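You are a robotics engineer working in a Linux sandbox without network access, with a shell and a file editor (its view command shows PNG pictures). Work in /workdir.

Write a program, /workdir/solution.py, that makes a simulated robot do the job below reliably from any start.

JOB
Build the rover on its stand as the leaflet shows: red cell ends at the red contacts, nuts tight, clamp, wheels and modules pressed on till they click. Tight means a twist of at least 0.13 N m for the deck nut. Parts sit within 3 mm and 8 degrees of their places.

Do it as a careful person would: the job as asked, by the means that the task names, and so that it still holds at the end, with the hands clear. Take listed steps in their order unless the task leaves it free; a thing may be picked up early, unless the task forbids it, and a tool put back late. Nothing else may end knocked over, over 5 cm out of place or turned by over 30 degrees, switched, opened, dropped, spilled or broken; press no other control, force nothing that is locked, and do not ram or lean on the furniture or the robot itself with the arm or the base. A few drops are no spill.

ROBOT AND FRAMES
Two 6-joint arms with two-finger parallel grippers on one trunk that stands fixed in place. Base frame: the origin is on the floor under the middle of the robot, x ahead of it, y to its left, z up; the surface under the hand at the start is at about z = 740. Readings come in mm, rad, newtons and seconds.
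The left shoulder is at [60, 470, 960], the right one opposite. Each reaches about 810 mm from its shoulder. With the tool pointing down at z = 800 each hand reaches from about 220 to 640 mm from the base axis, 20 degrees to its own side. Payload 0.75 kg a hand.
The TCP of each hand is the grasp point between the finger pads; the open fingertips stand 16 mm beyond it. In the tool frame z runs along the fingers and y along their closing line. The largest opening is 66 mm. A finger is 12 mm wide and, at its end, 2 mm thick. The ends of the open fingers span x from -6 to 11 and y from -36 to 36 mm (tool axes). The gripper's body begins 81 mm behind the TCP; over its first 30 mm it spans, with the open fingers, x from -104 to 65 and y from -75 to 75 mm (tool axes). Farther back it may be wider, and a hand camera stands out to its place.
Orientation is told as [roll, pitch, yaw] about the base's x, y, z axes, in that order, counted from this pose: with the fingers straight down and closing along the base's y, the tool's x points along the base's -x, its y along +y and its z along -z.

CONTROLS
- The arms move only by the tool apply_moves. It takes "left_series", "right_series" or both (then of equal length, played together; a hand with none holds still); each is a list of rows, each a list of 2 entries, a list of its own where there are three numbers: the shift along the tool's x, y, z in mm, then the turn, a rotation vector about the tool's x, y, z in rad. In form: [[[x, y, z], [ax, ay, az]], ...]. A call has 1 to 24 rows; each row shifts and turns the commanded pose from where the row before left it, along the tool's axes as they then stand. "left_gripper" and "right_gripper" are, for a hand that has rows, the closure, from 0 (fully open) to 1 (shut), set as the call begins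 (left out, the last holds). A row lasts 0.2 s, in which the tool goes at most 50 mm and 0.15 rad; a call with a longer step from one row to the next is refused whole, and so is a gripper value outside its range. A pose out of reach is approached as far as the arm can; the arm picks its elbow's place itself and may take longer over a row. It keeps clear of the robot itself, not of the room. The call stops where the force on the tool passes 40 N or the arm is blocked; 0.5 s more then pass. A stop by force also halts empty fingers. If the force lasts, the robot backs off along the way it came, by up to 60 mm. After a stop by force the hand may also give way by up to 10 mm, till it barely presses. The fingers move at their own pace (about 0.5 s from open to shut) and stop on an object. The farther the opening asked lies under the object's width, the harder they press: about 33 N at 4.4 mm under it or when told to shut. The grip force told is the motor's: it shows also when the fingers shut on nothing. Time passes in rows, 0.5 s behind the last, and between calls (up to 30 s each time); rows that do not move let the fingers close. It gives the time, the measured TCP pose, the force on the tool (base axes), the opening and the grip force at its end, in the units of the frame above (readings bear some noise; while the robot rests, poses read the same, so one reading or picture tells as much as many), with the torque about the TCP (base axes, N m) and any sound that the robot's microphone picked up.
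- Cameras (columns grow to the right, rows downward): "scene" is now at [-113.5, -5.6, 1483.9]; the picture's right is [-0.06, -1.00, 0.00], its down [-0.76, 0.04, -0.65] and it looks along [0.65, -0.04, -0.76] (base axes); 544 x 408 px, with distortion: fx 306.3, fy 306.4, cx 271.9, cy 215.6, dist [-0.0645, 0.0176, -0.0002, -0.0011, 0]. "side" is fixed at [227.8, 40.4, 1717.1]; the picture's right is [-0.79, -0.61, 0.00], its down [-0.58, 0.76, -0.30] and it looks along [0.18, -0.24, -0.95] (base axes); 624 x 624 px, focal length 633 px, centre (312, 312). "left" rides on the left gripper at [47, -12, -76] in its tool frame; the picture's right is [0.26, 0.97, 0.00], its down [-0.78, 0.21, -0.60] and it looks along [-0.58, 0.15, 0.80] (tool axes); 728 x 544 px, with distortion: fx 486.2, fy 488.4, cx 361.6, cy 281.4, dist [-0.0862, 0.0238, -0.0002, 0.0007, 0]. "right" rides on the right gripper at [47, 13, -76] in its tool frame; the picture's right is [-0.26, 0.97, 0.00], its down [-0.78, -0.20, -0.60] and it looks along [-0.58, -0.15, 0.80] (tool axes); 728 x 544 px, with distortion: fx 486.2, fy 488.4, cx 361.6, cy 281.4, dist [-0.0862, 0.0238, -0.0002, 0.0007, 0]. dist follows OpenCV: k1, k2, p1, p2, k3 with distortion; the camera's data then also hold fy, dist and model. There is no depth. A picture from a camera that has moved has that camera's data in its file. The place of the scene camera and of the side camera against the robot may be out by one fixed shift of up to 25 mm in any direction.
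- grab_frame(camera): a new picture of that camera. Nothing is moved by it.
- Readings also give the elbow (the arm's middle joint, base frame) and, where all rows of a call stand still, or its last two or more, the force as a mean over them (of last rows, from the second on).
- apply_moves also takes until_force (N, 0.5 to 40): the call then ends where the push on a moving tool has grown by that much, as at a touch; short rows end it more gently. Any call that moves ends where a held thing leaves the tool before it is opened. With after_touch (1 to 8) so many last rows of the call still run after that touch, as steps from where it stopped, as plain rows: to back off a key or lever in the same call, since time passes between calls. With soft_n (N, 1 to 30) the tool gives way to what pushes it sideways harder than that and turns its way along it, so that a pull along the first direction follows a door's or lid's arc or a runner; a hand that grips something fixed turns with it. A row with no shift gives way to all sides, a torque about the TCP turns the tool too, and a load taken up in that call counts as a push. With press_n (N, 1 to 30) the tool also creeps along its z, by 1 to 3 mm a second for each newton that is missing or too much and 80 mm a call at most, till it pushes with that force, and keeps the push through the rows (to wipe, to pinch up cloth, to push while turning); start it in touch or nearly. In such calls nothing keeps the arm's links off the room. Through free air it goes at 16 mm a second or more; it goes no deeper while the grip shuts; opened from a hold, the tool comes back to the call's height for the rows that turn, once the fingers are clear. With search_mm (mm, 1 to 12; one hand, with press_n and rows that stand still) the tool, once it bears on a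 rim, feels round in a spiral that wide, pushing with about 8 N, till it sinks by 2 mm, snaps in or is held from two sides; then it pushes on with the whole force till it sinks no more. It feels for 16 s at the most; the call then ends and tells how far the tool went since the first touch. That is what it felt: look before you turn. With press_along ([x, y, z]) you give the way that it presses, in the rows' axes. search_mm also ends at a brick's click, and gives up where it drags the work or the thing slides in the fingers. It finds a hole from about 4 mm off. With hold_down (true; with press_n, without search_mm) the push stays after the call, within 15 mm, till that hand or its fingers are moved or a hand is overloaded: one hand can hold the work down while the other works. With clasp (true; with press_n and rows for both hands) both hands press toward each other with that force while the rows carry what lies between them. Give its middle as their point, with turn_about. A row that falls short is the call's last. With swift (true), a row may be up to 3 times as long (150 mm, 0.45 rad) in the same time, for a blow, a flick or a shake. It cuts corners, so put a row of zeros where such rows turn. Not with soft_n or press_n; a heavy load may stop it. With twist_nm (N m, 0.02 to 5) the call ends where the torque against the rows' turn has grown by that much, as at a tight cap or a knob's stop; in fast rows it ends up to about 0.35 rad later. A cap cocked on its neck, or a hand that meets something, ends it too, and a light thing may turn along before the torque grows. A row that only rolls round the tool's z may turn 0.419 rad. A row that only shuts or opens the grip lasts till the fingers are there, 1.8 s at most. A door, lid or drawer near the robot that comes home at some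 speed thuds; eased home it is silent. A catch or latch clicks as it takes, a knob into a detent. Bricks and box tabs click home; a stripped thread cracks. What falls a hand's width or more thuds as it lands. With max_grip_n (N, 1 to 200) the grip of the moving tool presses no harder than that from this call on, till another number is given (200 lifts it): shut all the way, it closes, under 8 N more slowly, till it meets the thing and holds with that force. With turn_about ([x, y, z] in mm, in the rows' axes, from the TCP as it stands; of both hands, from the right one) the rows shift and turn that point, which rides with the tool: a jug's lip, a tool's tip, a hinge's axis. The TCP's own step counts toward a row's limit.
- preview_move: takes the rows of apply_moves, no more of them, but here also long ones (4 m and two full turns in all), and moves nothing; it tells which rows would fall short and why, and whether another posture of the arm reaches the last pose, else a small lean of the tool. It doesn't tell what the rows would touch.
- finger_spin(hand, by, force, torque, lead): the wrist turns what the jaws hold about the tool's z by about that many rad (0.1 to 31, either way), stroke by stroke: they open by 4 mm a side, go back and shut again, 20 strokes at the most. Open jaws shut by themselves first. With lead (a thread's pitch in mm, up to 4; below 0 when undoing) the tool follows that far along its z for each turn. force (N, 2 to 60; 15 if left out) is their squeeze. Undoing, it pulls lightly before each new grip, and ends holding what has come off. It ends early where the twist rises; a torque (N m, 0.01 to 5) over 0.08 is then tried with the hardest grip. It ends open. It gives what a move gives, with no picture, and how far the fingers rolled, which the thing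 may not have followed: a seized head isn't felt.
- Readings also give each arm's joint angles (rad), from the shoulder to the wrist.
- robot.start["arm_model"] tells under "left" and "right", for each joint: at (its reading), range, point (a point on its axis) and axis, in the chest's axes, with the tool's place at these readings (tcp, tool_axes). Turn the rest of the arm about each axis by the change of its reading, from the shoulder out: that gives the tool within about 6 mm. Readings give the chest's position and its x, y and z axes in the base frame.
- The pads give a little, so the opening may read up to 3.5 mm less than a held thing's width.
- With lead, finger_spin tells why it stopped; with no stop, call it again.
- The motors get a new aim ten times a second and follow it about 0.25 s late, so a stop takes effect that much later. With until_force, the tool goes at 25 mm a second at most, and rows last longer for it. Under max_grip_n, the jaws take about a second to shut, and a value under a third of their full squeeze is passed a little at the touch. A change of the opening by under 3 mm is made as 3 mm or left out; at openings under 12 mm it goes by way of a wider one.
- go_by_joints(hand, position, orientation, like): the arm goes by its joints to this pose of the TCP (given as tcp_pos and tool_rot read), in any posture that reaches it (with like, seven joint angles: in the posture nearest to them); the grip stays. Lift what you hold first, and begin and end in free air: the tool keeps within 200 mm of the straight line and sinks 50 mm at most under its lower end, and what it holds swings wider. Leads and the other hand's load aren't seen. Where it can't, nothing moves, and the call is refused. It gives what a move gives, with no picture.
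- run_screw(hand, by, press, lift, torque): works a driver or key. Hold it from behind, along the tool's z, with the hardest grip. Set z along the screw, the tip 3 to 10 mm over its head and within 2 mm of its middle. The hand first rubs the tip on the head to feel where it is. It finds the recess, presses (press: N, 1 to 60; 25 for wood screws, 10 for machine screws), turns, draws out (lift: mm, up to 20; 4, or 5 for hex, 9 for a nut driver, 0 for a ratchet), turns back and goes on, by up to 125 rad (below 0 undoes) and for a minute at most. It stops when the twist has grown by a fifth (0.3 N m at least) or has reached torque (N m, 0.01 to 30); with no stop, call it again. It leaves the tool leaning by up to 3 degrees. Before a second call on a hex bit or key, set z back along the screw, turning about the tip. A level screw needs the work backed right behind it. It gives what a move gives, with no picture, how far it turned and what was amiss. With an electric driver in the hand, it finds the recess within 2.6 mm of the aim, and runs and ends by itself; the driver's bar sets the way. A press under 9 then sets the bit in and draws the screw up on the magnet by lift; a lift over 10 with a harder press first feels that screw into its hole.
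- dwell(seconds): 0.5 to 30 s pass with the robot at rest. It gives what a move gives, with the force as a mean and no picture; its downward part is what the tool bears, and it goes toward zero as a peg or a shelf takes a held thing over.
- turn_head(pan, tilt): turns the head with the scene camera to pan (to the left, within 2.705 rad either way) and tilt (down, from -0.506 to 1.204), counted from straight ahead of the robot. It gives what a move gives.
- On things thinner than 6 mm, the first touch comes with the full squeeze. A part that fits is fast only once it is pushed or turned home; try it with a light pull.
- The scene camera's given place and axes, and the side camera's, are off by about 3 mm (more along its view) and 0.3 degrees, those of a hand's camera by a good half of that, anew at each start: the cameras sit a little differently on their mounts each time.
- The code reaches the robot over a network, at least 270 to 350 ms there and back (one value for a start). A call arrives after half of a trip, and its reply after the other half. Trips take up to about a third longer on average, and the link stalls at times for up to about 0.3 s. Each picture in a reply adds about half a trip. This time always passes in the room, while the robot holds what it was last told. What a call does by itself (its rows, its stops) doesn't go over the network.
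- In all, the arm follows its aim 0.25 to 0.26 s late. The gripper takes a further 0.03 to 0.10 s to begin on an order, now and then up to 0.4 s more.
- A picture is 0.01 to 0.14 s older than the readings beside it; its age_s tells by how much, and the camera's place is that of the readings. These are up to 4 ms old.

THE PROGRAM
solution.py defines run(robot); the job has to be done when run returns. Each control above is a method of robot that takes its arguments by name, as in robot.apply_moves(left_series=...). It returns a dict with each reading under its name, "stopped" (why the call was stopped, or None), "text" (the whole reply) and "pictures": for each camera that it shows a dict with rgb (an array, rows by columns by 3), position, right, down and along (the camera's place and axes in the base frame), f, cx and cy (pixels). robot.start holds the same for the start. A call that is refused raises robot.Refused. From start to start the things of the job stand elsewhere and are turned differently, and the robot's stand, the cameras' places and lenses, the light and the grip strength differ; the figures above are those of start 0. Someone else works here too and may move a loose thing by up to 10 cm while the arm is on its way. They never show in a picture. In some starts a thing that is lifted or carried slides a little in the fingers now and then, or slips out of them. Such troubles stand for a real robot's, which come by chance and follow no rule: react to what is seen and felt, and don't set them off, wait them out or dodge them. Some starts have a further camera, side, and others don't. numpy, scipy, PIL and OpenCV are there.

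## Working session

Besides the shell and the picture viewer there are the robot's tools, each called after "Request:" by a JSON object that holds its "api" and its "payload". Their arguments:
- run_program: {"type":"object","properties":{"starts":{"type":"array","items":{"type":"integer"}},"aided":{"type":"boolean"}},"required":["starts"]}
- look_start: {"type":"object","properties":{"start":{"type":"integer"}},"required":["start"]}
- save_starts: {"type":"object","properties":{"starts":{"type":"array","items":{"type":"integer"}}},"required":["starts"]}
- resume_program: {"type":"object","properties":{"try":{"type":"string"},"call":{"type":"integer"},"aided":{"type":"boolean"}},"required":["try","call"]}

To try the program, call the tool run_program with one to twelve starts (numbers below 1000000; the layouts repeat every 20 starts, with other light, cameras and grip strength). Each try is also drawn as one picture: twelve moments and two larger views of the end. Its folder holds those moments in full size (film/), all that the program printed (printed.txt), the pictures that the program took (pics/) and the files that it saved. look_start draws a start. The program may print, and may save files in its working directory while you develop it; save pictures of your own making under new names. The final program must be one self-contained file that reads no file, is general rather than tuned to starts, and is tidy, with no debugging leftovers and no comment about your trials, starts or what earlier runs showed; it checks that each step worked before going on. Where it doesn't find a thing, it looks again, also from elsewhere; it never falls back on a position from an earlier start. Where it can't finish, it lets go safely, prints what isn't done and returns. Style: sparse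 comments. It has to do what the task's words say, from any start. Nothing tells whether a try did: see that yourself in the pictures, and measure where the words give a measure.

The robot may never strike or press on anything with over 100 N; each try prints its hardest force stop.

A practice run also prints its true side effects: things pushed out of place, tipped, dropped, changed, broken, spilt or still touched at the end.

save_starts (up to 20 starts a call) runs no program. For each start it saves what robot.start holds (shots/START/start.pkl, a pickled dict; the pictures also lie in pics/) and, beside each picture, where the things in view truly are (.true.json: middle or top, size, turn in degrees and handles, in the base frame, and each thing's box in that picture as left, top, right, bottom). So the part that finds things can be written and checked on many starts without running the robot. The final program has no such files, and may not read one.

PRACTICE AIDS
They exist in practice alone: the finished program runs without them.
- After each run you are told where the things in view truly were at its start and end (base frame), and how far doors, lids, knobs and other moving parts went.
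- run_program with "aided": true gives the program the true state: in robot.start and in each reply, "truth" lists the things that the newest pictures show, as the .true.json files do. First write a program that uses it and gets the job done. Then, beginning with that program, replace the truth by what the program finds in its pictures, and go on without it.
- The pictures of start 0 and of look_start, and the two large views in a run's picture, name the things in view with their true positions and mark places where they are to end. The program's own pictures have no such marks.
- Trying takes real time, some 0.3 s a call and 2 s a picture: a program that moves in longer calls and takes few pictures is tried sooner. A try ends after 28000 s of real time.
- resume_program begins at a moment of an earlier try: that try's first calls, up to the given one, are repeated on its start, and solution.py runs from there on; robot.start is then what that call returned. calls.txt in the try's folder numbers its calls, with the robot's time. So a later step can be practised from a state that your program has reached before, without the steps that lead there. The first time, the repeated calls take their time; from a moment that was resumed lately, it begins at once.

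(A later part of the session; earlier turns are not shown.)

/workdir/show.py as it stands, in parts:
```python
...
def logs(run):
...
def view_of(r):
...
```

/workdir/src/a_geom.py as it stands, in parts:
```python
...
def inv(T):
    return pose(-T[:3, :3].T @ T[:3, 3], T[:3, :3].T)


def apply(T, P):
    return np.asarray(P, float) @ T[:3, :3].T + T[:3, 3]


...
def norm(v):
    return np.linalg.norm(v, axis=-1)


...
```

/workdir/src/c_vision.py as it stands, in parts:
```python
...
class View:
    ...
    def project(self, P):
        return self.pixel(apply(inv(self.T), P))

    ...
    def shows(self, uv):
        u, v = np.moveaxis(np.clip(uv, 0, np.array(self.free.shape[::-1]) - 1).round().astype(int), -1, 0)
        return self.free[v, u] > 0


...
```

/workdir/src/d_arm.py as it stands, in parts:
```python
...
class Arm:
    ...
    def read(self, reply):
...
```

```bash
cd /workdir && cat src/g_plan.py src/h_bench.py
```

```text
# ---------------------------------------------------------------- planning

PAD_X = 3.3
FINGER = np.array([[-81, -20, 20, 16, 36], [-60, -26, 33, 6, 29], [-45, -22, 27, 4.5, 24], [0, -7.5, 13.7, 0, 7.8],
                   [16, -2.4, 9, 0, 2]])
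PALM = [((-21, 21), (-76, 76), (-112, -79)), ((-36, 32), (-36, 36), (-150, -104)), ((45, 65), (-23, 23), (-92, -73)),
        ((-114, -62), (-23, 23), (-143, -102)), ((-32, 32), (-32, 32), (-235, -150))]
DEPTHS = {6: 0., 10: .1, 13: .6, 15: 1.6}
HEADROOM = np.array([0, 1.2, 3, 4, 6, 12])
REGRASP, STRIDE = 4., PI / 28


def spaced(low, high, pitch):
    return np.linspace(low, high, int(np.ceil((high - low) / pitch)) + 1)


@lru_cache(maxsize=None)
def gripper(inner, outer):
    """Points on the gripper while it opens from one width to another, and the relief layer that each is tried on."""
    rows = []
    for z in (16, 13, 10, 6, 2, -2, -7, -12, -20, -28, -36, -45, -53, -60, -70, -80):
        x0, x1, y0, y1 = (np.interp(z, FINGER[:, 0], column) for column in FINGER.T[1:])
        rows += [(x, side * y, z, 1 if z > -15 else 3) for x in spaced(x0, x1, 3.2 if z > -15 else 11)
                 for y in (y0 + inner / 2, y1 + outer / 2) for side in BOTH]
    for spans in PALM:
        P = np.array(list(itertools.product(*[spaced(*s, 22) for s in spans])))
        rows += [(*p, 4) for p in P[((P == P.min(0)) | (P == P.max(0))).sum(1) > 1]]
    rows = np.array(rows, np.float32)
    return rows[:, :3], rows[:, 3].astype(int)


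def carried(tools, P):
    return P @ tools[:, :3, :3].transpose(0, 2, 1).astype(np.float32) + tools[:, None, :3, 3].astype(np.float32)


def crowding(relief, tools, inner, outer, roomy=0):
    """How deep the gripper, with its margins, dips into things at each tool pose; negative where it is clear."""
    P, layer = gripper(round(inner), round(outer))
    dips = [np.zeros(0)]
    for first in range(0, len(tools), 500):
        X = carried(tools[first:first + 500], P)
        dips.append((relief.under(X, layer + roomy) + HEADROOM[layer + roomy] - X[..., 2]).max(1))
    return np.concatenate(dips)


def strain(hand, tools, spare=.03):
    """How awkward tool poses are for an arm; infinite out of its reach."""
    q, far = hand.arm.joints(inv(hand.base) @ tools)
    q = q - hand.bend(hand.arm.q)
    margin = np.minimum(q - LOW, HIGH - q)
    bent = q[:, 2] - CRANK
    cost = 1.5 * (np.maximum(.95 - bent, 0) / .4) ** 2 + .6 * (np.maximum(1 - margin / .25, 0) ** 2).sum(1)
    return np.where((margin.min(1) > spare) & (bent > .36 + 3 * spare) & (far > 250), cost, np.inf)


def sight(hand, tools):
    """The line from the camera to the fingertips."""
    return tools[..., :3, :3] @ unit(10 * EZ - hand.mount[:3, 3])


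class Grasps:
    """All the ways to hold a kind of part: tool poses in its frame."""

    def __init__(self, kind):
        scene, rows = Scene([(kind.shape, np.eye(4))]), []
        for n, (middle, closing, width) in enumerate(kind.pinches):
            tried = [(swing(EY, closing) @ rz(flip) @ ry(a), depth)
                     for flip in (0, PI) for a in np.arange(36) * PI / 18 for depth in DEPTHS]
            poses = np.array([pose(middle - R @ [PAD_X, 0, depth], R) for R, depth in tried])
            P, layer = gripper(round(width + 2), round(width + 6))
            gaps = [scene.distance(X, 5.) - 1.5 * (layer - 1) - .3 for X in carried(poses, P).astype(float)]
            rows += [(T, n, width, DEPTHS[depth]) for T, gap, (_, depth) in zip(poses, gaps, tried) if gap.min() > 0]
        self.poses, self.pinch, self.width, self.cost = (np.array(c) for c in zip(*rows))
        self.kind = kind

    def costs(self, hand, T, relief=None, lift=30 * EZ):
        """The cost of each grasp on a part at T, and the like pose of the part that it is least for.

        Without a relief the part is taken to lie in the open.
        """
        alike = self.kind.alike(T)
        a, g = np.nonzero(alike[:, 2, :3] @ self.poses[:, :3, 2].T < -.42)
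        tools = alike[a] @ self.poses[g]
        cost = strain(hand, tools)
        keep = cost < np.inf
        a, g, tools, cost = a[keep], g[keep], tools[keep], cost[keep]
        raised = tools.copy()
        raised[:, :3, 3] += lift
        cost = np.maximum(cost, .6 * strain(hand, raised)) + .5 * np.arccos(-tools[:, 2, 2].clip(-1, 1)) ** 2
        cost += np.arccos(-sight(hand, tools)[:, 2].clip(-1, 1)) ** 2 + 1.5 * tools[:, 2, 1] ** 2
        for width in np.unique(self.width[g]):
            k = np.flatnonzero((self.width[g] == width) & (cost < np.inf))
            if relief is None:
                P, layer = gripper(round(width), round(width + 6))
                rim = np.union1d(ConvexHull(P).vertices, np.flatnonzero(P[:, 2] == 16))
                low = (tools[k, 2, :3] @ P[rim].T + tools[k, 2, 3:] - HEADROOM[layer[rim]]).min(1)
                cost[k[low < apply(T, self.kind.shape.hull)[:, 2].min()]] = np.inf
            else:
                clear = crowding(relief, tools[k], width, width + 5) < 0
                cost[k[~clear]] = np.inf
                cost[k[clear]] += np.clip(crowding(relief, tools[k[clear]], width, width + 9, 1) / 4, 0, 1)
        table = np.full((len(alike), len(self.poses)), np.inf)
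        table[a, g] = cost
        return table.min(0), alike[table.argmin(0)]


grasps_of = lru_cache(maxsize=None)(Grasps)


def parking_spots(relief, kind, hands, most=7):
    """Level, empty spots, well apart, that are handy for both arms."""
    P = np.array([(x, y, 0.) for x in np.arange(-185, 150, 8) for y in np.arange(-400, 401, 8)])
    ring = np.array([(r * np.cos(a), r * np.sin(a), 0) for r in spaced(0, kind.size * .9, 6) for a in np.arange(24) * PI / 12])
    P[:, 2] = relief.under(P)
    level = (P[:, 2] < .5) & (P[:, 0] - kind.size > AREA[0, 0] + 15)
    for layer in (0, 2):
        level &= np.abs(relief.under(P[:, None] + ring, layer) - P[:, 2:]).max(1) < .5
    P = P[level]
    cost = np.max([norm(P - apply(h.base, h.arm.shoulder)) for h in hands], 0) - 3 * P[:, 2]
    cost += relief.under(P[:, None] + ring * (1 + 25 / kind.size), 3).max(1) * 2
    spots = []
    while len(spots) < most and (cost < np.inf).any():
        spots.append(P[cost.argmin()])
        cost = np.where(norm(P - spots[-1]) < 50 + 12 * len(spots), np.inf, cost)
    return spots


def plan_carry(hands, relief, kind, start, goal, lift, shunned=()):
    """The first move of the cheapest chain of grasps that takes a part to its goal.

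    Gives the hand, the grasp's number, the part's pose now and after the move, and whether that is the goal.
    """
    grasps = grasps_of(kind)

    def row(T, *more):
        costs, poses = zip(*[grasps.costs(hand, T, *more) for hand in hands])
        return np.concatenate(costs), np.concatenate(poses)
    own = np.tile(grasps.cost, len(hands))
    (first, starts), (last, goals) = row(start, relief), row(goal, relief, lift)
    first, turns = first + own, (starts @ np.tile(grasps.poses, (len(hands), 1, 1)))[:, :3, :3]
    for tool in shunned:
        first += 2 * np.exp(6 * ((turns * tool[:3, :3]).sum((1, 2)) - 3))
    if max(first.min(), last.min()) == np.inf:
        raise Trouble(f'no grasp reaches the {kind.name}' + ("'s place" if first.min() < np.inf else ''))
    stops, fees = [], []
    if (first + last).min() > first.min() + last.min() + REGRASP + 1:
        for spot, (n, rest) in itertools.product(parking_spots(relief, kind, hands), enumerate(kind.rests)):
            for yaw in np.arange(1 if kind.round and abs(rest[2]) > .99 else 18) * PI / 9:
                stops.append(relief.dropped(kind.shape, pose(spot, rz(yaw) @ swing(rest, EZ))))
                fees.append(REGRASP + .7 * n)
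    table, checked = np.array([row(T)[0] for T in stops]).reshape(len(stops), len(own)), {}
    while True:
        onward, stop_for, next_grasp = last, np.full(len(own), -1), None
        for _ in range(3 * bool(stops)):
            next_grasp = (table + own + onward).argmin(1)
            through = table + ((table + own + onward).min(1) + fees)[:, None]
            stop_for = np.where(through.min(0) < last, through.argmin(0), -1)
            onward = np.minimum(through.min(0), last)
        k = (first + onward).argmin()
        if (first + onward)[k] == np.inf:
            raise Trouble(f'no way to bring the {kind.name} to its place')
        chain = [stop_for[k]]
        while chain[-1] >= 0 and len(chain) < 4:
            chain.append(stop_for[next_grasp[chain[-1]]])
        fresh = [s for s in chain if s >= 0 and s not in checked]
        if not fresh:
            break
        for s in fresh:
            table[s], checked[s] = row(stops[s], relief)
    hand, g = divmod(k, len(grasps.poses))
    plan_carry.note = (first + onward)[k], len(chain) - 1
    return hands[hand], g, starts[k], goals[k] if chain[0] < 0 else checked[chain[0]][k], chain[0] < 0


def plan_stroke(hands, relief, centre):
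    """The hand, and the tool poses about a nut's centre, of the best clockwise stroke."""
    options, count = [], round(2 * PI / STRIDE)
    for hand, tilt, side, dip in itertools.product(hands, np.arange(0, 1.15, .1), BOTH, (4.2, 2.3)):
        R = ry(side * tilt) @ DOWN
        grip = pose((2.4 * np.sin(tilt) - dip) * EZ - R @ [PAD_X - side * min(11 * tilt, PAD_X), 0, 16], R)
        tools = np.array([pose(centre, rz(-a)) @ grip for a in np.arange(count) * STRIDE])
        cost = strain(hand, tools)
        cost[crowding(relief, tools, 22, 29) > 0] = np.inf
        q = hand.arm.joints(inv(hand.base) @ tools)[0]
        open_ = (cost < np.inf) & (np.abs(q - np.roll(q, 1, 0)).max(1) < .45)
        for first in np.flatnonzero(open_ & ~np.roll(open_, 1)):
            k = (first + np.arange(np.argmin(np.roll(open_, -first)))) % count
            if len(k) > 3:
                options.append((2.5 / (len(k) - 1) / STRIDE + 2 * tilt + .3 * cost[k].mean() - .1 * side - .3 * dip, hand,
                                pose(-centre) @ tools[k]))
    if not options:
        raise Trouble('no way to turn a nut')
    return min(options, key=lambda o: o[0])[1:]


LOOKS = np.array([rz(lean) @ ry(tilt) @ rz(roll - lean) @ DOWN for tilt in np.arange(5) * .22
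                  for lean in np.arange(16 if tilt else 1) * PI / 8 for roll in np.arange(12) * PI / 6])


def plan_look(hands, relief, point, distance, along=-EZ):
    """The hand and the tool pose that show a point best from a distance."""
    options = []
    for hand in hands:
        tools = np.tile(np.eye(4), (len(LOOKS), 1, 1))
        aim = apply(hand.mount, np.array([0, .07, 1]) * distance)
        tools[:, :3, :3], tools[:, :3, 3] = LOOKS, point - LOOKS @ aim
        cost = strain(hand, tools) + 5 * np.arccos((LOOKS @ hand.mount[:3, 2] @ unit(along)).clip(-1, 1)) ** 2
        cost += .15 * np.abs(hand.arm.joints(inv(hand.base) @ tools)[0] - hand.arm.q).max(1)
        k = np.flatnonzero(cost < np.inf)
        cost[k[crowding(relief, tools[k], WIDEST, WIDEST, 1) > -15]] = np.inf
        options.append((cost.min(), hand, tools[cost.argmin()]))
    cost, hand, tool = min(options, key=lambda o: o[0])
    if cost == np.inf:
        raise Trouble('no pose to look from')
    return hand, tool


def plan_route(hand, relief, goal):
    """Joint angles to pass on the way to a tool pose, clear of everything."""
    def raised(T, height):
        inward = unit((apply(hand.base, hand.arm.shoulder) - T[:3, 3]) * [1, 1, 0])
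        tools = np.array([shifted(T, height * EZ + pull * inward) for pull in (0, .3 * height, .7 * height, height)])
        return [hand.joints(T) for T in tools[strain(hand, tools) < np.inf][:1]] if height else []

    def dip(path):
        q = np.vstack([np.linspace(a, b, 2 + int(np.abs(b - a) @ LEVER / 18)) for a, b in zip(path, path[1:])])
        tools = np.array([hand.tool(k) for k in q])
        dips = crowding(relief, tools, hand.arm.width, hand.arm.width, 1)
        if hand.load:
            X = carried(tools, apply(hand.grip, hand.load.kind.shape.points[::4]))
            dips = np.maximum(dips, (relief.under(X, 2) - X[..., 2]).max(1))
        from_ends = [norm(tools[:, :3, 3] - tools[k, :3, 3]) + 60 * norm(q - q[k]) for k in (0, -1)]
        allowed = np.max([np.maximum(dips[k] + 1.5 - .25 * d, -14) for k, d in zip((0, -1), from_ends)], 0)
        return (dips - allowed).max()
    here, end, tried = hand.tool(), hand.joints(goal), []
    for up, down in sorted(itertools.product((0, 35, 80, 150), repeat=2), key=sum):
        path = [*raised(here, up), *raised(goal, down), end]
        tried.append((dip([hand.arm.q, *path]), path))
        if tried[-1][0] < 0:
            return path
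    for via in (hand.idle, (hand.idle + end) / 2):
        path = [*raised(here, 80), via, *raised(goal, 80), end]
        tried.append((dip([hand.arm.q, *path]), path))
    depth, path = min(tried, key=lambda t: t[0])
    if depth > 10:
        raise Trouble('no clear way for the arm')
    return path


# ---------------------------------------------------------------- looking and moving about

KIT = {DECK: 1, MOTOR: 2, CELL: 2, CONTROLLER: 1, DRIVER: 1, WHEEL: 2, RANGE: 1, CLAMP: 1, SOUNDER: 1, SPACER: 4, NUT: 4}
FRAME = Shape(box((-300, 185), (-700, 700), (700, 840), DARK) + sum([rod((60, 470 * s), (840, 1000), 95, DARK) for s in BOTH], []))


class Bench:
    """The two hands, and the things on the table as far as they have been seen."""

    def __init__(self, rig):
        self.rig, self.parts, self.views, self.active = rig, [], [], None
        self.finder, self.chassis = Finder(), Part(Kind('chassis', CHASSIS, BLUE, [EZ], []), ORIGIN)
        self.cells = np.array([(x, y, 5.) for x in np.arange(-185, 161, 15) for y in np.arange(-435, 436, 15)])
        self.hands, self.top, self._relief = [], self.chassis, (None, None)

    def bodies(self, *but):
        held = {hand.load: hand.held for hand in self.hands if hand.load}
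        return [(p.kind.shape, held.get(p, p.T)) for p in self.parts + [self.chassis] if p not in but]

    def relief(self, *but):
        base = self.hands[0].base
        frame = pose((base[:3, 3] / 8).round() * 8, rz(round(heading(base[:, 0]) / .03) * .03))
        bodies = [(shape, pose((T[:3, 3] * 2).round() / 2, rotation(rotvec(T[:3, :3]).round(2))))
                  for shape, T in self.bodies(*but, *[hand.load for hand in self.hands])]
        bodies += [(MAT, ORIGIN), (SURROUNDS, ORIGIN), (FRAME, frame)]
        key = b''.join(T.tobytes() for _, T in bodies)
        if key != self._relief[0]:
            self._relief = key, Relief(bodies)
        return self._relief[1]

    def begin(self):
        """Clears the head's view, finds the station, and lets each hand find it too."""
        rig, start = self.rig, self.rig.robot.start
        self.hands = [Hand(arm, start['pictures'][arm.name], pose([-480, 0, -748])) for arm in rig.arms]
        for hand in self.hands:
            hand.arm.resume()
            hand.arm.slide([hand.idle], width=WIDEST)
        for pan, tilt in ((0, .95), (-.3, .8), (.3, .8)):
            rig.call('turn_head', pan=pan, tilt=tilt)
            view = View(rig.picture('scene'))
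            view.T = self.hands[0].base @ view.T
            station, score = rough_fit(BENCH, spread([100, 150, 3], [.005, .005, .25]), view)
            if score > .25:
                break
        else:
            raise Trouble('the station is not to be seen')
        for hand in self.hands:
            hand.base = inv(station) @ hand.base
        for hand in self.hands:
            for k in range(5):
                self.turn_to(np.array([-20, hand.side * (70 - 20 * k), 0]), 290 - 15 * k, [hand], rz(2. * k) @ [.1 * k, 0, -1])
                view = self.look(hand, True)
                if view.sure:
                    self.views.append(view)
                    break
            else:
                raise Trouble(f'the {hand.arm.name} hand does not find the station')

    def use(self, hand):
        """Sends the other hand out of the way."""
        if self.active not in (None, hand):
            self.rest(self.active)
        self.active = hand

    def rest(self, hand):
        self.go(hand, hand.tool(hand.idle))

    def go(self, hand, tool, pace=45.):
        if hand.arm.lost:
            hand.arm.resume()
        hand.arm.slide(plan_route(hand, self.relief(), tool), pace)

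    def turn_to(self, point, distance, hands=None, along=-EZ):
        hand, tool = plan_look(hands or self.hands, self.relief(), point, distance, along)
        self.use(hand)
        if hand.arm.width < WIDEST - 3:
            hand.arm.open_to(WIDEST)
        self.go(hand, tool)
        return hand

    def track(self, shape, T, cov, slip, view, others):
        """Fits a thing that mostly stays put but may have slid; tells also whether it has."""
        fit = Fit(shape, T, cov, [view], others)
        if fit.share < .5 and fit.count > 80:
            slid = Fit(shape, T, cov + slip, [view], others)
            if slid.share > max(.33, 1.25 * fit.share):
                return slid, True
        return fit, False

    def look(self, hand, first=False):
        """Takes a picture and finds from it where the hand truly is, and the rover, which has play on its stand."""
        view = hand.view(self.rig.picture(hand.arm.name))
        others = self.bodies() + [(TABLE, ORIGIN), (STAND, ORIGIN)]
        if first:
            T = rough_fit(BENCH, hand.doubt(), view)[0]
            for _ in range(4):
                fit = Fit(STATION, T, hand.doubt() / 20, [view], others, tries=3000)
                T = fit.T
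        else:
            fit, slid = self.track(MAT, ORIGIN, hand.doubt(), sliding(5, 200), view, others)
            for each in self.hands * slid:
                each.unsettle(5.)
        view.sure, view.fit = fit.share > (.42 if first else .3) and fit.count > 30, [fit]
        if view.sure:
            hand.learn(view, fit.T, fit.info)
        if view.sure or not first:
            self.follow_rover(hand, view)
        return view

    def follow_rover(self, hand, view):
        top, doubt, play = self.top, hand.doubt(), sliding(.4, 70)
        A = adjoint(inv(top.T))
        fit, slid = self.track(top.kind.shape, top.T, A @ (doubt + play) @ A.T, sliding(2, 70), view,
                               self.bodies(top) + self.finder.fixed)
        view.fit.append(fit)
        if fit.count > 40 and fit.share > .25:
            play, seen, info = sliding(2, 70) if slid else play, fit.T @ inv(top.T), A.T @ fit.info @ A
            error = step(doubt @ np.linalg.solve(doubt + play, change(ORIGIN, seen)))
            hand.learn(view, error, info @ np.linalg.inv(np.eye(6) + play @ info))
            motion = step(change(error, seen))
            for part in [self.chassis] + [p for p in self.parts if p.seat]:
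                part.T = motion @ part.T

    def cover(self, views):
        """How well each cell of the table has been seen."""
        seen = np.zeros(len(self.cells))
        for view in views:
            sight_ = self.cells - view.T[:3, 3]
            shown = np.all([view.shows(view.project(self.cells + d)) for d in 14 * np.r_[np.eye(3), -np.eye(3)[:2]]], 0)
            seen += shown * np.clip(2.5 * -unit(sight_)[:, 2] - 1.1, 0, 1) * np.clip((420 - norm(sight_)) / 130, 0, 1)
        return seen

    def scan(self, need, views, most, least=.1):
        """Looks at the table till its cells have been seen as often as needed."""
        near = np.exp(-.5 * (norm(self.cells[:, None] - self.cells) / 55) ** 2)
        aimed = np.zeros(len(self.cells))
        for _ in range(most):
            lack = near @ np.clip(need - self.cover(views), 0, 1) / near.sum(1).max() / (1 + 2 * aimed)
            if lack.max() < least:
                break
            k = (lack * (1 + 3 * (self.cells[:, 1] * self.active.side > -60) * (lack > least))).argmax()
            aimed += near[k]
            hand = self.turn_to(self.cells[k], 235, along=rz(2.4 * len(views)) @ [.2, 0, -1])
            view = self.look(hand)
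            if view.sure:
                views.append(view)
        return views

    def missing(self):
        return {kind: n for kind, count in KIT.items() if (n := count - sum(p.kind is kind for p in self.parts))}

    def recognise(self, views, least=.4):
        for view in views:
            self.finder.prepare(view, self.bodies())
        for kind, count in self.missing().items():
            self.parts += self.finder.search(kind, count, views, self.bodies(), least)

    def survey(self, kind=None):
        """Looks over the whole table, and again from elsewhere while parts (of a kind) are missing."""
        views, self.views = self.views, []
        for need, most, least in ((1.1, 18, .45), (2.2, 12, .33), (3.3, 10, .2)):
            self.recognise(self.scan(need, views, most), least)
            if kind not in self.missing() if kind else not self.missing():
                break

    def search_near(self, kind, place, views=()):
        """Looks for a part that is not where it was."""
        views, near = list(views), norm(self.cells - place * [1, 1, 0])
        for need, most in ((0, 0), (1.2 * (near < 45), 2), (1.5 * (near < 120), 5)):
            self.recognise(self.scan(need, views, most, .02))
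            if kind not in self.missing():
                return
        self.survey(kind)

    def review(self, part, view):
        """Corrects a lying part's pose by a new view; False if it isn't there."""
        finder, kind, others = self.finder, part.kind, self.bodies(part)
        finder.prepare(view, others)
        fit = Fit(kind.shape, part.T, spread(1., .025), [view], finder.fixed + others)
        stayed = finder.rate(kind, fit, [view]).merit > finder.LEAST and kind.off(fit.T, part.T)[0] < 2
        views = finder.showing(kind, part.T, part.views, 2) * int(stayed) + [view]
        for earlier in views[:-1]:
            finder.prepare(earlier, others)
        found = [finder.identify(kind, view, part.T[:3, 3], views, others)]
        found.append(finder.rate(kind, finder.settle(kind, part.T, views, others), views))
        found[-1].weight *= 1.15
        best = max(found, key=lambda p: p.weight)
        note('review', kind.name, stayed, '%.2f' % best.merit, change(part.T, kind.nearest(best.T, part.T)))
        if best.merit < finder.LEAST:
            return False
        T = kind.nearest(best.T, part.T)
        if kind is WHEEL:
            sides = [T, T @ pose(R=rx(PI))]
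            T = max(sides, key=lambda T: sum(finder.evidence(v, *skin(kind.shape, T, v.T[:3, 3], 30)[:2]).sum() for v in views)
                    + 4 * T[:3, 2] @ part.T[:3, 2])
            note('sides', [[round(float(finder.evidence(v, *skin(kind.shape, T, v.T[:3, 3], 30)[:2]).sum())) for v in views] for T in sides], T[:3, 2])
        part.T = Fit(kind.shape, T, world_spread(T, [.25, .25, .1], .003), [view], finder.fixed + others).T
        part.views, part.merit = views, best.merit
        return True
```

```bash
cd /workdir && cat o.sh && cat show.py && cat tmp/reach.py && cat tmp/sv.py && cat lib.py
```

```text
#!/bin/sh
# o.sh RUN [extra grep -v patterns]
r=$1; shift
d=/workdir/runs/$r; [ -d $d ] || d=$(ls -d $d* | head -1)
cat $d/out.txt | grep -v -e review -e sides -e "   look" "$@" | sed 's/np.float64//g; s/array//g; s/  */ /g' | cut -c1-${W:-200}
"""show.py RUN call... [-z zoom] [-r radius] [-n (no overlay too)] [-a at kind]"""
from lib import *
import argparse
KINDS={k.name:k for k in KIT}
def logs(run):
    d=sorted(glob.glob('/workdir/runs/%s*'%run))[0]; out={}
    with open(d+'/views.log','rb') as f:
        while True:
            try: r=pickle.load(f)
            except EOFError: break
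            out[r['call']]=r
    pics=sorted(p for p in glob.glob(d+'/pics/*.png') if not os.path.basename(p).startswith('000') and ('left' in p or 'right' in p))
    for r,p in zip(out.values(),pics[-len(out):]): r['pic']=p
    return out
def view_of(r):
    j=json.load(open(r['pic'][:-4]+'.json')); j['rgb']=cv2.imread(r['pic'])[...,::-1]
    v=View(j); v.T=r['T']; v.raw=j['rgb']
    for hull, side in itertools.product(FINGER_HULLS, BOTH):
        P = (np.array(hull) + [0, r['width'] / 2, 0]) * [1, side, 1]
        P = (P[:, None, None] + (P[:, None] - P[:, None, None]) * np.linspace(0, 1, 8)[:, None]).reshape(-1, 3)
        o = cv2.convexHull(np.clip(v.pixel(apply(inv(r['mount']), P)), -9000, 9000).astype(np.int32))
        cv2.fillConvexPoly(v.free, o, 0); cv2.polylines(v.free, [o], True, 0, 14)
    return v
def bodies_of(r): return [(KINDS[n].shape,T) for n,T,_ in r['parts']]
def state(run,tag):
    import lib
    g=lib.__dict__
    if '_U' not in g:
        keep=g['note']; exec(open('/workdir/exp/dev.py').read(),g); g['note']=lambda *a:print(*a) if g.get('LOUD') else None
    u=g['_U'](open(sorted(glob.glob('/workdir/runs/%s*'%run))[0]+'/state_%s.pkl'%tag,'rb')); u.robot=None
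    return u.load()
if __name__=='__main__':
    a=argparse.ArgumentParser(); a.add_argument('run'); a.add_argument('calls',type=int,nargs='+'); a.add_argument('-z',type=float,default=1); a.add_argument('-r',type=int,default=0)
    a.add_argument('-n',action='store_true'); a.add_argument('-p',action='store_true'); a.add_argument('-c',type=int,default=2); a.add_argument('-g',type=float,default=1); a.add_argument('-a',type=float,nargs=3); a=a.parse_args()
    L=logs(a.run); ims=[]
    for c in a.calls:
        r=L[c]; v=view_of(r); B=[(MAT,ORIGIN),(CHASSIS,r.get('chassis',ORIGIN))]+([(KINDS[r['load'][0]].shape,r['load'][1])] if r['load'] else [])
        B+=[b for b in bodies_of(r) if norm(v.project(b[1][:3,3])-v.middle)<600 and apply(inv(v.T),b[1][:3,3])[2]>30]
        crop=(np.array(a.a) if a.a else apply(r['tool'],[3,0,12]),a.r) if a.r else None
        if a.n or a.p: ims.append(draw(v,[],scale=a.z,img=v.raw,crop=crop,gain=a.g))
        if not a.p: ims.append(draw(v,B,scale=a.z,img=v.raw,crop=crop,gain=a.g,cols=[(0,255,255),(0,255,255),(255,0,255) if r['load'] else (0,255,0)]+[(0,255,0)]*30))
    mont(ims,'/workdir/tmp/m.png',a.c,1)
from show import *
def world(origin, run='026_start13'):
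    w,S,_=state(run,'s')
    for h in w.hands:
        h.base=pose([-origin[0],-origin[1],-748]); h.errors[[1,3,4,5]]=0
    w.parts=[]; return w
def table(w, only=None):
    S=seats(); w.parts=[]; out=[]
    for i,s in enumerate(S):
        goal=w.goal(s); c=''
        if only is None or i in only:
            rel=w.relief(); G=grasps_of(s.kind)
            c=min((G.costs(h,goal,rel,s.way*(s.entry+24))[0]+G.cost).min() for h in w.hands); c='%.1f'%c
        s.proud=0; s.part=Part(s.kind,w.goal(s)); s.part.seat=s
        if s.kind is NUT and c:
            try: c+='/%d'%(len(plan_stroke(w.hands,w.relief(),s.part.T[:3,3])[1])-1)
            except Trouble: c+='/0'
        w.parts.append(s.part)
        if c: out.append(c)
    return out
if __name__=='__main__':
    print('          motR  motL clamp  whR   whL  cell  cell  sp    sp    sp    sp   deck  nut   nut   nut   nut   ctrl  drv   snd   rng')
    for o in [(460,-140),(410,60),(460,-40),(460,10),(460,60),(510,-90),(510,-40),(560,10),(515,10),(560,55),(560,110),(560,160)]:
        print('%-10s'%str(o),' '.join('%-5s'%c for c in table(world(o))))
from show import *
RUNS={int(d.split('start')[1]):d.split('/')[-1] for d in sorted(glob.glob('/workdir/runs/02[67]_*'))}
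if __name__=='__main__':
  for k in sorted(RUNS):
    w,S,n=state(RUNS[k],'s'); o=inv(w.hands[0].base)[:2,3]
    f=lambda p:'%s(%d,%d|%s %.2f)'%(p.kind.name[:3],*p.T[:2,3],'%.1f %.1f'%(p.T[2,0],p.T[2,2]),p.merit)
    print(k,n,o.round(),[m.name for m in w.missing()],' '.join(f(p) for p in w.parts if p.kind in (CONTROLLER,DRIVER,SOUNDER,RANGE) or p.merit<.45 or apply(p.T,p.kind.shape.hull)[:,0].min()<-140))
import os
os.environ['OPENBLAS_NUM_THREADS']='1'
import glob,pickle,time,json,sys
for _f in sorted(glob.glob('/workdir/src/*.py')): exec(compile(open(_f).read(),_f,'exec'))
DEBUG=os.environ.get('DBG','').split(',')
note=lambda *a:None
from mont import mont
np.set_printoptions(precision=2,suppress=True,linewidth=200)
def draw(view,bodies,others=(),scale=1,img=None,crop=None,cols=((0,255,255),(255,0,255),(0,255,0),(255,255,0)),gain=1):
    im=np.clip((view.rgb if img is None else img)[...,::-1]*gain,0,255).astype('u1')
    im=cv2.resize(im,None,fx=scale,fy=scale,interpolation=cv2.INTER_CUBIC)
    for i,(s,T) in enumerate(bodies):
        e=Edges(view,s,T,[b for j,b in enumerate(bodies) if j!=i]+list(others),3,most=5000,pitch=5./scale)
        for u in (e.uv+.5)*scale-.5: cv2.circle(im,(int(u[0]*16),int(u[1]*16)),9,cols[i%len(cols)],-1,cv2.LINE_AA,4)
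    if crop is not None:
        c=(view.project(crop[0])*scale).astype(int); r=crop[1]
        im=cv2.getRectSubPix(im,(2*r,2*r),(float(c[0]),float(c[1])))
    return im
```

```bash
cd /workdir && grep -n -E "^(13[6-9][0-9]|14[0-9][0-9]|15[0-9][0-9]) " runs/026_start2/out.txt | cut -c1-170 | grep -v "   to " | head -60; head -24 runs/026_start2/out.txt | cut -c1-120
```

```text
822:1361     look 401 0.62 0 0.00 [-0.48  0.8  -0.    0.   -0.   -5.08]
823:1363     look 446 0.82 290 0.34 [-0.9   0.46 -0.    0.   -0.   -7.47]
824:1365     look 536 0.83 507 0.34 [-0.73  0.16 -0.    0.   -0.   -7.5 ]
825:1367     look 569 0.75 0 0.00 [-0.73  0.16 -0.    0.   -0.   -7.5 ]
826:1369     look 653 0.82 0 0.00 [-0.73  0.16 -0.    0.   -0.   -7.5 ]
827:1371     look 534 0.75 297 0.39 [-0.73  0.54 -0.    0.   -0.   -6.47]
828:1373     look 750 0.65 0 0.00 [-0.73  0.54 -0.    0.   -0.   -6.47]
829:1376     look 793 0.62 0 0.00 [-0.73  0.54 -0.    0.   -0.   -6.47]
830:1378     look 825 0.78 0 0.00 [-0.73  0.54 -0.    0.   -0.   -6.47]
831:1380     look 656 0.68 0 0.00 [-0.73  0.54 -0.    0.   -0.   -6.47]
832:1382     look 479 0.85 295 0.49 [-0.97  0.65 -0.    0.   -0.   -6.85]
833:1382 TROUBLE the range sensor had moved
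834:1385     look 491 0.79 759 0.46 [-0.86  0.61 -0.    0.   -0.   -4.88]
835:1387     look 900 0.74 86 0.47 [-0.81  0.08 -0.    0.   -0.   -2.35]
836:1389     look 659 0.76 112 0.38 [-0.9   0.18 -0.    0.   -0.   -2.59]
837:1391     look 900 0.70 0 0.00 [-0.9   0.18 -0.    0.   -0.   -2.59]
838:1393     look 623 0.67 0 0.00 [-0.9   0.18 -0.    0.   -0.   -2.59]
839:1395     look 719 0.68 271 0.24 [-0.9   0.18 -0.    0.   -0.   -2.59]
840:1397     look 900 0.64 58 0.34 [-0.71  0.16 -0.    0.   -0.   -3.94]
841:1399     look 551 0.83 317 0.35 [-0.82  0.4  -0.    0.   -0.   -6.43]
842:1402     look 888 0.79 0 0.00 [-0.82  0.4  -0.    0.   -0.   -6.43]
843:1404     look 473 0.65 0 0.00 [-0.82  0.4  -0.    0.   -0.   -6.43]
844:1406     look 622 0.66 0 0.00 [-0.82  0.4  -0.    0.   -0.   -6.43]
845:1408     look 618 0.67 404 0.36 [-0.6   0.73 -0.    0.   -0.   -5.94]
846:1410     look 458 0.86 0 0.00 [-0.6   0.73 -0.    0.   -0.   -5.94]
847:1413     look 507 0.60 0 0.00 [-0.6   0.73 -0.    0.   -0.   -5.94]
848:1415     look 865 0.65 30 0.43 [-0.6   0.73 -0.    0.   -0.   -5.94]
849:1417     look 704 0.80 0 0.00 [-0.6   0.73 -0.    0.   -0.   -5.94]
850:1419     look 761 0.66 386 0.32 [-0.93  0.15 -0.    0.   -0.    0.42]
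851:1421     look 613 0.64 0 0.00 [-0.93  0.15 -0.    0.   -0.    0.42]
852:1423     look 356 0.86 422 0.44 [-0.75  0.34 -0.    0.01 -0.   -6.09]
853:1425     look 635 0.77 0 0.00 [-0.75  0.34 -0.    0.01 -0.   -6.09]
854:1428     look 900 0.66 0 0.00 [-0.75  0.34 -0.    0.01 -0.   -6.09]
855:1430     look 392 0.60 0 0.00 [-0.75  0.34 -0.    0.01 -0.   -6.09]
856:1432     look 494 0.79 556 0.45 [-0.69  0.69 -0.    0.   -0.   -6.41]
857:1434     look 399 0.63 0 0.00 [-0.69  0.69 -0.    0.   -0.   -6.41]
858:1436     look 835 0.75 0 0.00 [-0.69  0.69 -0.    0.   -0.   -6.41]
859:1439     look 883 0.77 31 0.49 [-0.69  0.69 -0.    0.   -0.   -6.41]
860:1441     look 366 0.56 0 0.00 [-0.69  0.69 -0.    0.   -0.   -6.41]
861:1443     look 900 0.72 0 0.00 [-0.69  0.69 -0.    0.   -0.   -6.41]
862:1446     look 663 0.78 848 0.56 [-0.79  0.73 -0.    0.   -0.   -6.84]
863:1448     look 850 0.55 0 0.00 [-0.79  0.73 -0.    0.   -0.   -6.84]
864:1450     look 435 0.78 0 0.00 [-0.79  0.73 -0.    0.   -0.   -6.84]
865:1452     look 498 0.79 620 0.45 [-0.75  0.83 -0.    0.   -0.   -7.01]
866:1454     look 627 0.82 46 0.50 [ -0.74   1.24  -0.     0.    -0.   -11.97]
867:1456     look 582 0.70 0 0.00 [ -0.74   1.24  -0.     0.    -0.   -11.97]
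868:1459     look 330 0.56 74 0.41 [ -0.82   1.08  -0.     0.    -0.   -10.26]
869:1461     look 325 0.75 0 0.00 [ -0.82   1.08  -0.     0.    -0.   -10.26]
870:1463     look 561 0.79 312 0.34 [-0.73  0.19 -0.    0.01 -0.   -7.46]
871:1463 TROUBLE no range sensor is to be seen
872:1465     look 456 0.74 782 0.49 [-0.71  0.49 -0.    0.   -0.   -5.08]
873:1467     look 900 0.74 92 0.48 [-0.58  0.08 -0.    0.   -0.   -2.78]
874:1469     look 661 0.76 102 0.38 [-0.82  0.14 -0.    0.   -0.   -2.49]
875:1471     look 900 0.70 0 0.00 [-0.82  0.14 -0.    0.   -0.   -2.49]
876:1473     look 645 0.68 0 0.00 [-0.82  0.14 -0.    0.   -0.   -2.49]
877:1475     look 728 0.68 281 0.30 [-0.6   0.33 -0.    0.   -0.   -4.75]
878:1477     look 900 0.65 86 0.24 [-0.6   0.33 -0.    0.   -0.   -4.75]
879:1479     look 565 0.82 228 0.35 [-0.88  0.66 -0.    0.   -0.   -4.38]
880:1482     look 900 0.79 0 0.00 [-0.88  0.66 -0.    0.   -0.   -4.38]
881:1484     look 455 0.65 0 0.00 [-0.88  0.66 -0.    0.   -0.   -4.38]
 32     look 521 0.44 0 0.00 [-0.11  0.21 -0.    0.    0.   -2.43]
 37 deck 0.53 [ 22.07 275.57  14.52] [ 0. -0.  1.]
 37 motor 0.76 [   0.84 -139.91   11.01] [ 0. -0.  1.]
 37 motor 0.72 [  0.71 140.1   10.86] [ 0.  0. -1.]
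 37 cell 1.00 [ 65.14 150.27   8.99] [ 1.  0. -0.]
 37 cell 0.91 [105.19 150.2    8.98] [ 1. -0.  0.]
 37 controller 0.96 [-143.13  360.05    9.01] [-0.33 -0.    0.94]
 37 driver 0.93 [-100.97  215.34   13.58] [-0. -0.  1.]
 37 wheel 0.71 [ -88.97 -142.06   25.89] [1. 0. 0.]
 37 wheel 0.53 [-89.04 142.1   25.84] [1. 0. 0.]
 37 range sensor 0.46 [ -31.26 -433.35    4.4 ] [ 1.  0. -0.]
 37 clamp 1.01 [  86.06 -105.07    4.82] [0. 0. 1.]
 37 sounder 0.71 [ 129.18 -322.33   11.46] [-0. -0.  1.]
 37 spacer 0.85 [ -82.97 -305.33   17.06] [-0. -0.  1.]
 37 spacer 0.79 [-130.99 -306.36   16.99] [-0. -0.  1.]
 37 spacer 0.75 [ 117.19 -260.38   16.98] [-0. -0.  1.]
 37 spacer 0.66 [-132.99 -264.21   17.  ] [ 0. -0.  1.]
 37 nut 0.70 [ -44.26 -284.56    8.02] [0. 0. 1.]
 37 nut 0.69 [  37.55 -218.73    8.71] [-0.05 -0.05  1.  ]
 37 nut 0.60 [ -97.53 -210.07    8.  ] [ 0. -0.  1.]
 37 nut 0.58 [ -96.42 -260.26    8.  ] [-0. -0.  1.]
 37 missing []
 37 == saved s call 37 real 93 cpu 27
 37 plan motor right True (np.float64(1.3477374557026218), 0) [ 0.17  0.   -0.98] [ 0.17 -0.   -0.98] [ 44.11 -40.28  35
```

```bash
cd /workdir && grep -n -E "TROUBLE|DONE|plan |review range|GAVE" runs/026_start2/out.txt | sed 's/np.float64//g' | cut -c1-190 | tail -42; cat > tmp/x.py <<'E'
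from show import *
L=logs('026_start2')
P=np.array([-31,-433,4.])
c=[(k,norm(r['T'][:3,3]-P)) for k,r in L.items() if view_of(r).shows(view_of(r).project(P[None]))[0] and apply(inv(r['T']),P)[2]>0] 
print([(k,int(d)) for k,d in c][:60])
E
./py tmp/x.py
```

```text
613:928 stroke plan right 52 [ 0.  0. -1.]
631:1013 DONE nut
633:1013 plan nut right True ((0.34342171360041196), 0) [ 0.09  0.15 -0.98] [ 0.04  0.17 -0.98] [-74.21  44.54  73.1 ] [ 4.99  0.   11.28]
657:1040 stroke plan right 52 [ 0.  0. -1.]
675:1132 DONE nut
677:1132 plan controller left False ((4.968745910977601), 1) [-0.01  0.19 -0.98] [ 0.5  -0.   -0.87] [-105.    88.    13.5] [-7.86  0.    6.01]
688:1157 plan controller right True ((0.5761105699537609), 0) [ 0.5   0.   -0.87] [ 0.5  -0.01 -0.87] [42.59 -0.05 74.07] [-7.86  0.    6.01]
715:1192 DONE controller
717:1192 plan driver left True ((4.52017105919607), 0) [ 0.   -0.64 -0.77] [-0.   -0.64 -0.76] [-8.87 33.21 74.02] [ 0.   12.17  5.87]
744:1225 DONE driver
746:1225 plan sounder right True ((0.900511955889576), 0) [ 0.15  0.09 -0.98] [ 0.04  0.17 -0.99] [ -9.53 -33.37  72.13] [ 5.51  0.   12.23]
774:1261 DONE sounder
776:1261 plan range sensor right False ((8.6340437605726), 1) [-0.38 -0.52 -0.77] [ 0.38  0.66 -0.64] [ -97. -104.   25.] [8.98 0.   5.9 ]
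778:1263 review range sensor True 0.55 [-0.4   0.11  0.37  0.    0.    0.  ]
780:1265 review range sensor True 0.46 [-0.6   0.08 -0.52 -0.   -0.    0.  ]
786:1286 review range sensor False 1.03 [ 3.51  2.53  0.58 -0.    0.01  0.01]
787:1286 plan range sensor right True ((0.245310294155067), 0) [-0.09 -0.15 -0.99] [ 0.17 -0.   -0.98] [-57.75   0.67  85.58] [-5.09  0.    7.34]
789:1289 review range sensor False 0.12 [ 0.12  0.02  0.04  0.   -0.    0.  ]
833:1382 TROUBLE the range sensor had moved
871:1463 TROUBLE no range sensor is to be seen
909:1542 TROUBLE no range sensor is to be seen
947:1622 TROUBLE no range sensor is to be seen
985:1703 TROUBLE no range sensor is to be seen
1023:1783 plan range sensor right True ((0.24094572437933975), 0) [-0.09 -0.15 -0.98] [ 0.17 -0.   -0.98] [-57.68   0.62  85.57] [-5.09  0.    7.34]
1025:1785 review range sensor False 0.15 [-0.09  0.14 -0.03  0.   -0.    0.  ]
1048:1832 TROUBLE the range sensor had moved
1049:1832 plan range sensor right True ((0.24213991200354634), 0) [-0.09 -0.15 -0.99] [ 0.17 -0.   -0.98] [-57.59   0.72  85.56] [-5.09  0.    7.34]
1051:1834 review range sensor False 0.13 [ 0.03  0.04  0.01 -0.   -0.    0.  ]
1088:1911 TROUBLE the range sensor had moved
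1089:1911 plan range sensor right True ((0.24122865381808012), 0) [-0.09 -0.15 -0.98] [ 0.17 -0.   -0.98] [-57.85   0.89  85.56] [-5.09  0.    7.34]
1091:1914 review range sensor False 0.11 [-0.15 -0.02 -0.02 -0.   -0.    0.  ]
1113:1960 TROUBLE the range sensor had moved
1114:1960 plan range sensor right True ((0.24235898438817527), 0) [-0.09 -0.15 -0.99] [ 0.17 -0.   -0.98] [-57.64   0.94  85.56] [-5.09  0.    7.34]
1116:1963 review range sensor False 0.14 [-0.06  0.1  -0.05 -0.   -0.    0.  ]
1138:2009 TROUBLE the range sensor had moved
1139:2009 plan range sensor right True ((0.24218118608275135), 0) [-0.09 -0.15 -0.98] [ 0.17 -0.   -0.98] [-57.96   1.71  85.56] [-5.09  0.    7.34]
1141:2011 review range sensor False 0.11 [ 0.01  0.04 -0.08  0.   -0.    0.  ]
1188:2108 TROUBLE the range sensor had moved
1189:2108 plan range sensor right True ((0.24209448504480346), 0) [-0.09 -0.15 -0.98] [ 0.17 -0.   -0.98] [-57.58   0.54  85.56] [-5.09  0.    7.34]
1191:2110 review range sensor False 0.12 [-0.05 -0.06 -0.03 -0.   -0.    0.  ]
1227:2186 TROUBLE the range sensor had moved
1228:2186 GAVE UP the range sensor could not be fitted
[(13, 291), (37, 253), (1228, 282), (1263, 163), (1265, 125), (1300, 333), (1310, 257), (1312, 287), (1335, 236), (1373, 270), (1391, 260), (1417, 262), (1443, 245), (1471, 257), (1497, 263), (1525, 263), (1551, 263), (1577, 265), (1607, 267), (1617, 310), (1631, 261), (1657, 262), (1683, 247), (1711, 260), (1737, 264), (1804, 237), (1851, 243), (1883, 233), (1891, 227), (1939, 281), (1958, 232), (1982, 256), (1984, 287), (2009, 242), (2028, 242), (2032, 243), (2060, 233), (2070, 239), (2100, 238), (2108, 301), (2127, 242), (2131, 243), (2154, 240), (2166, 229)]
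```

```bash
cd /workdir && ./py show.py 026_start2 1286 1289 -n -z 2 -r 260 -a -95 -101 20
```

```text
(no output)
```

View /workdir/tmp/m.png

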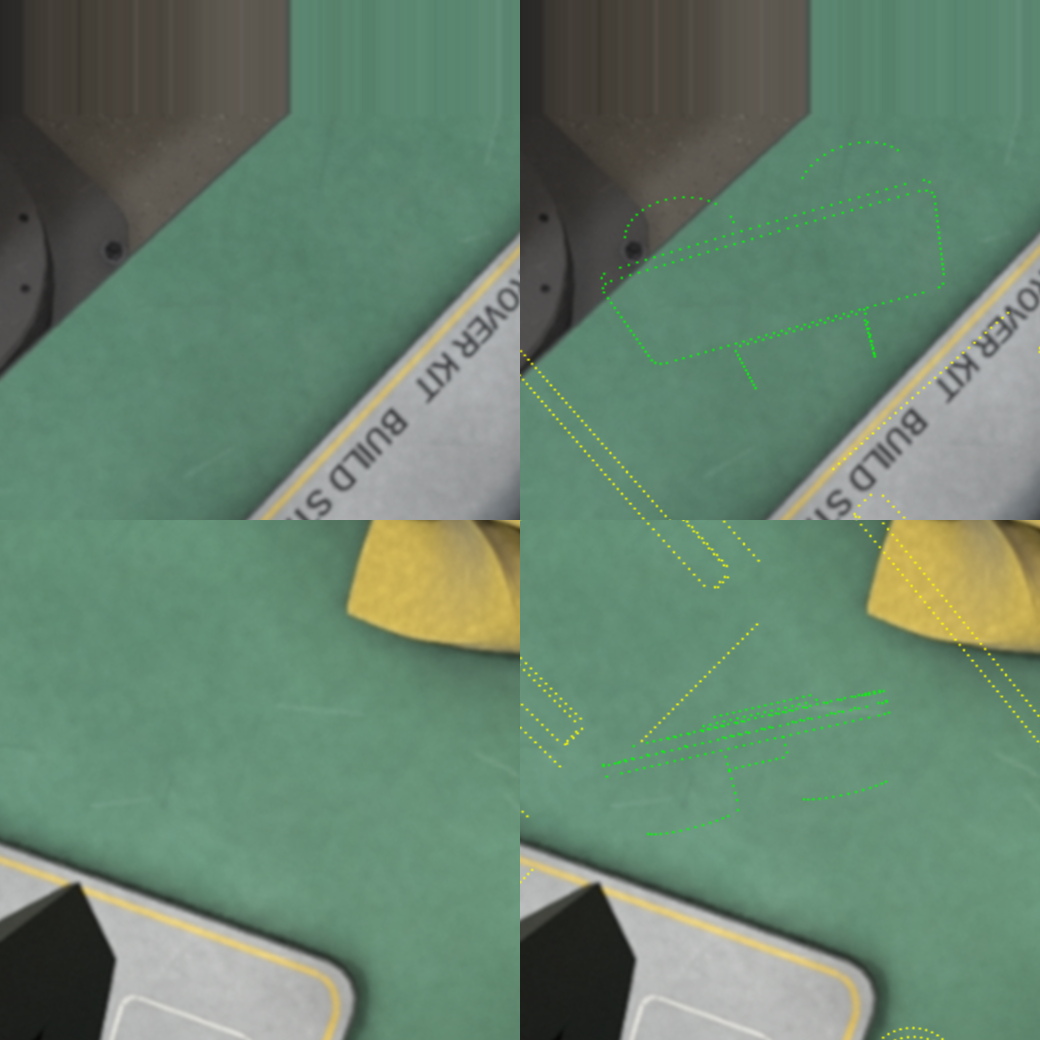

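```bash
cd /workdir && ls runs/026_start2/pics/*.png | wc -l; ls runs/026_start2/pics | head -12; ls runs/026_start2/pics | tail -4; cat > tmp/x.py <<'E'
from show import *
L=logs('026_start2'); print(len(L))
E
./py tmp/x.py; grep -c grab_frame runs/026_start2/calls.txt; grep grab_frame runs/026_start2/calls.txt | head -5; du -sh runs; df -h /workdir | tail -1
```

```text
584
000_left.json
000_left.png
000_right.json
000_right.png
000_scene.json
000_scene.png
000_side.json
000_side.png
007_scene.json
007_scene.png
009_left.json
009_left.png
992_right.json
992_right.png
996_right.json
996_right.png
579
580
6 10.4 s grab_frame
8 15.4 s grab_frame
11 24.5 s grab_frame
13 28.4 s grab_frame
15 31.2 s grab_frame
6.1G	runs
/dev/vda        252G  7.7G   74G  10% /
```

```bash
cd /workdir && python3 - <<'E'
s=open('show.py').read()
s=s.replace("""and ('left' in p or 'right' in p))
""","""and ('left' in p or 'right' in p))
    pics.sort(key=lambda p:int(os.path.basename(p).split('_')[0]))
""").replace("for r,p in zip(out.values(),pics[-len(out):]): r['pic']=p","for r,p in zip(out.values(),pics[-len(out):] if len(pics)>len(out)+1 else pics): r['pic']=p")
open('show.py','w').write(s)
E
./py show.py 026_start2 1286 1289 -n -z 2 -r 220 -a -95 -101 20
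```

```text
(no output)
```

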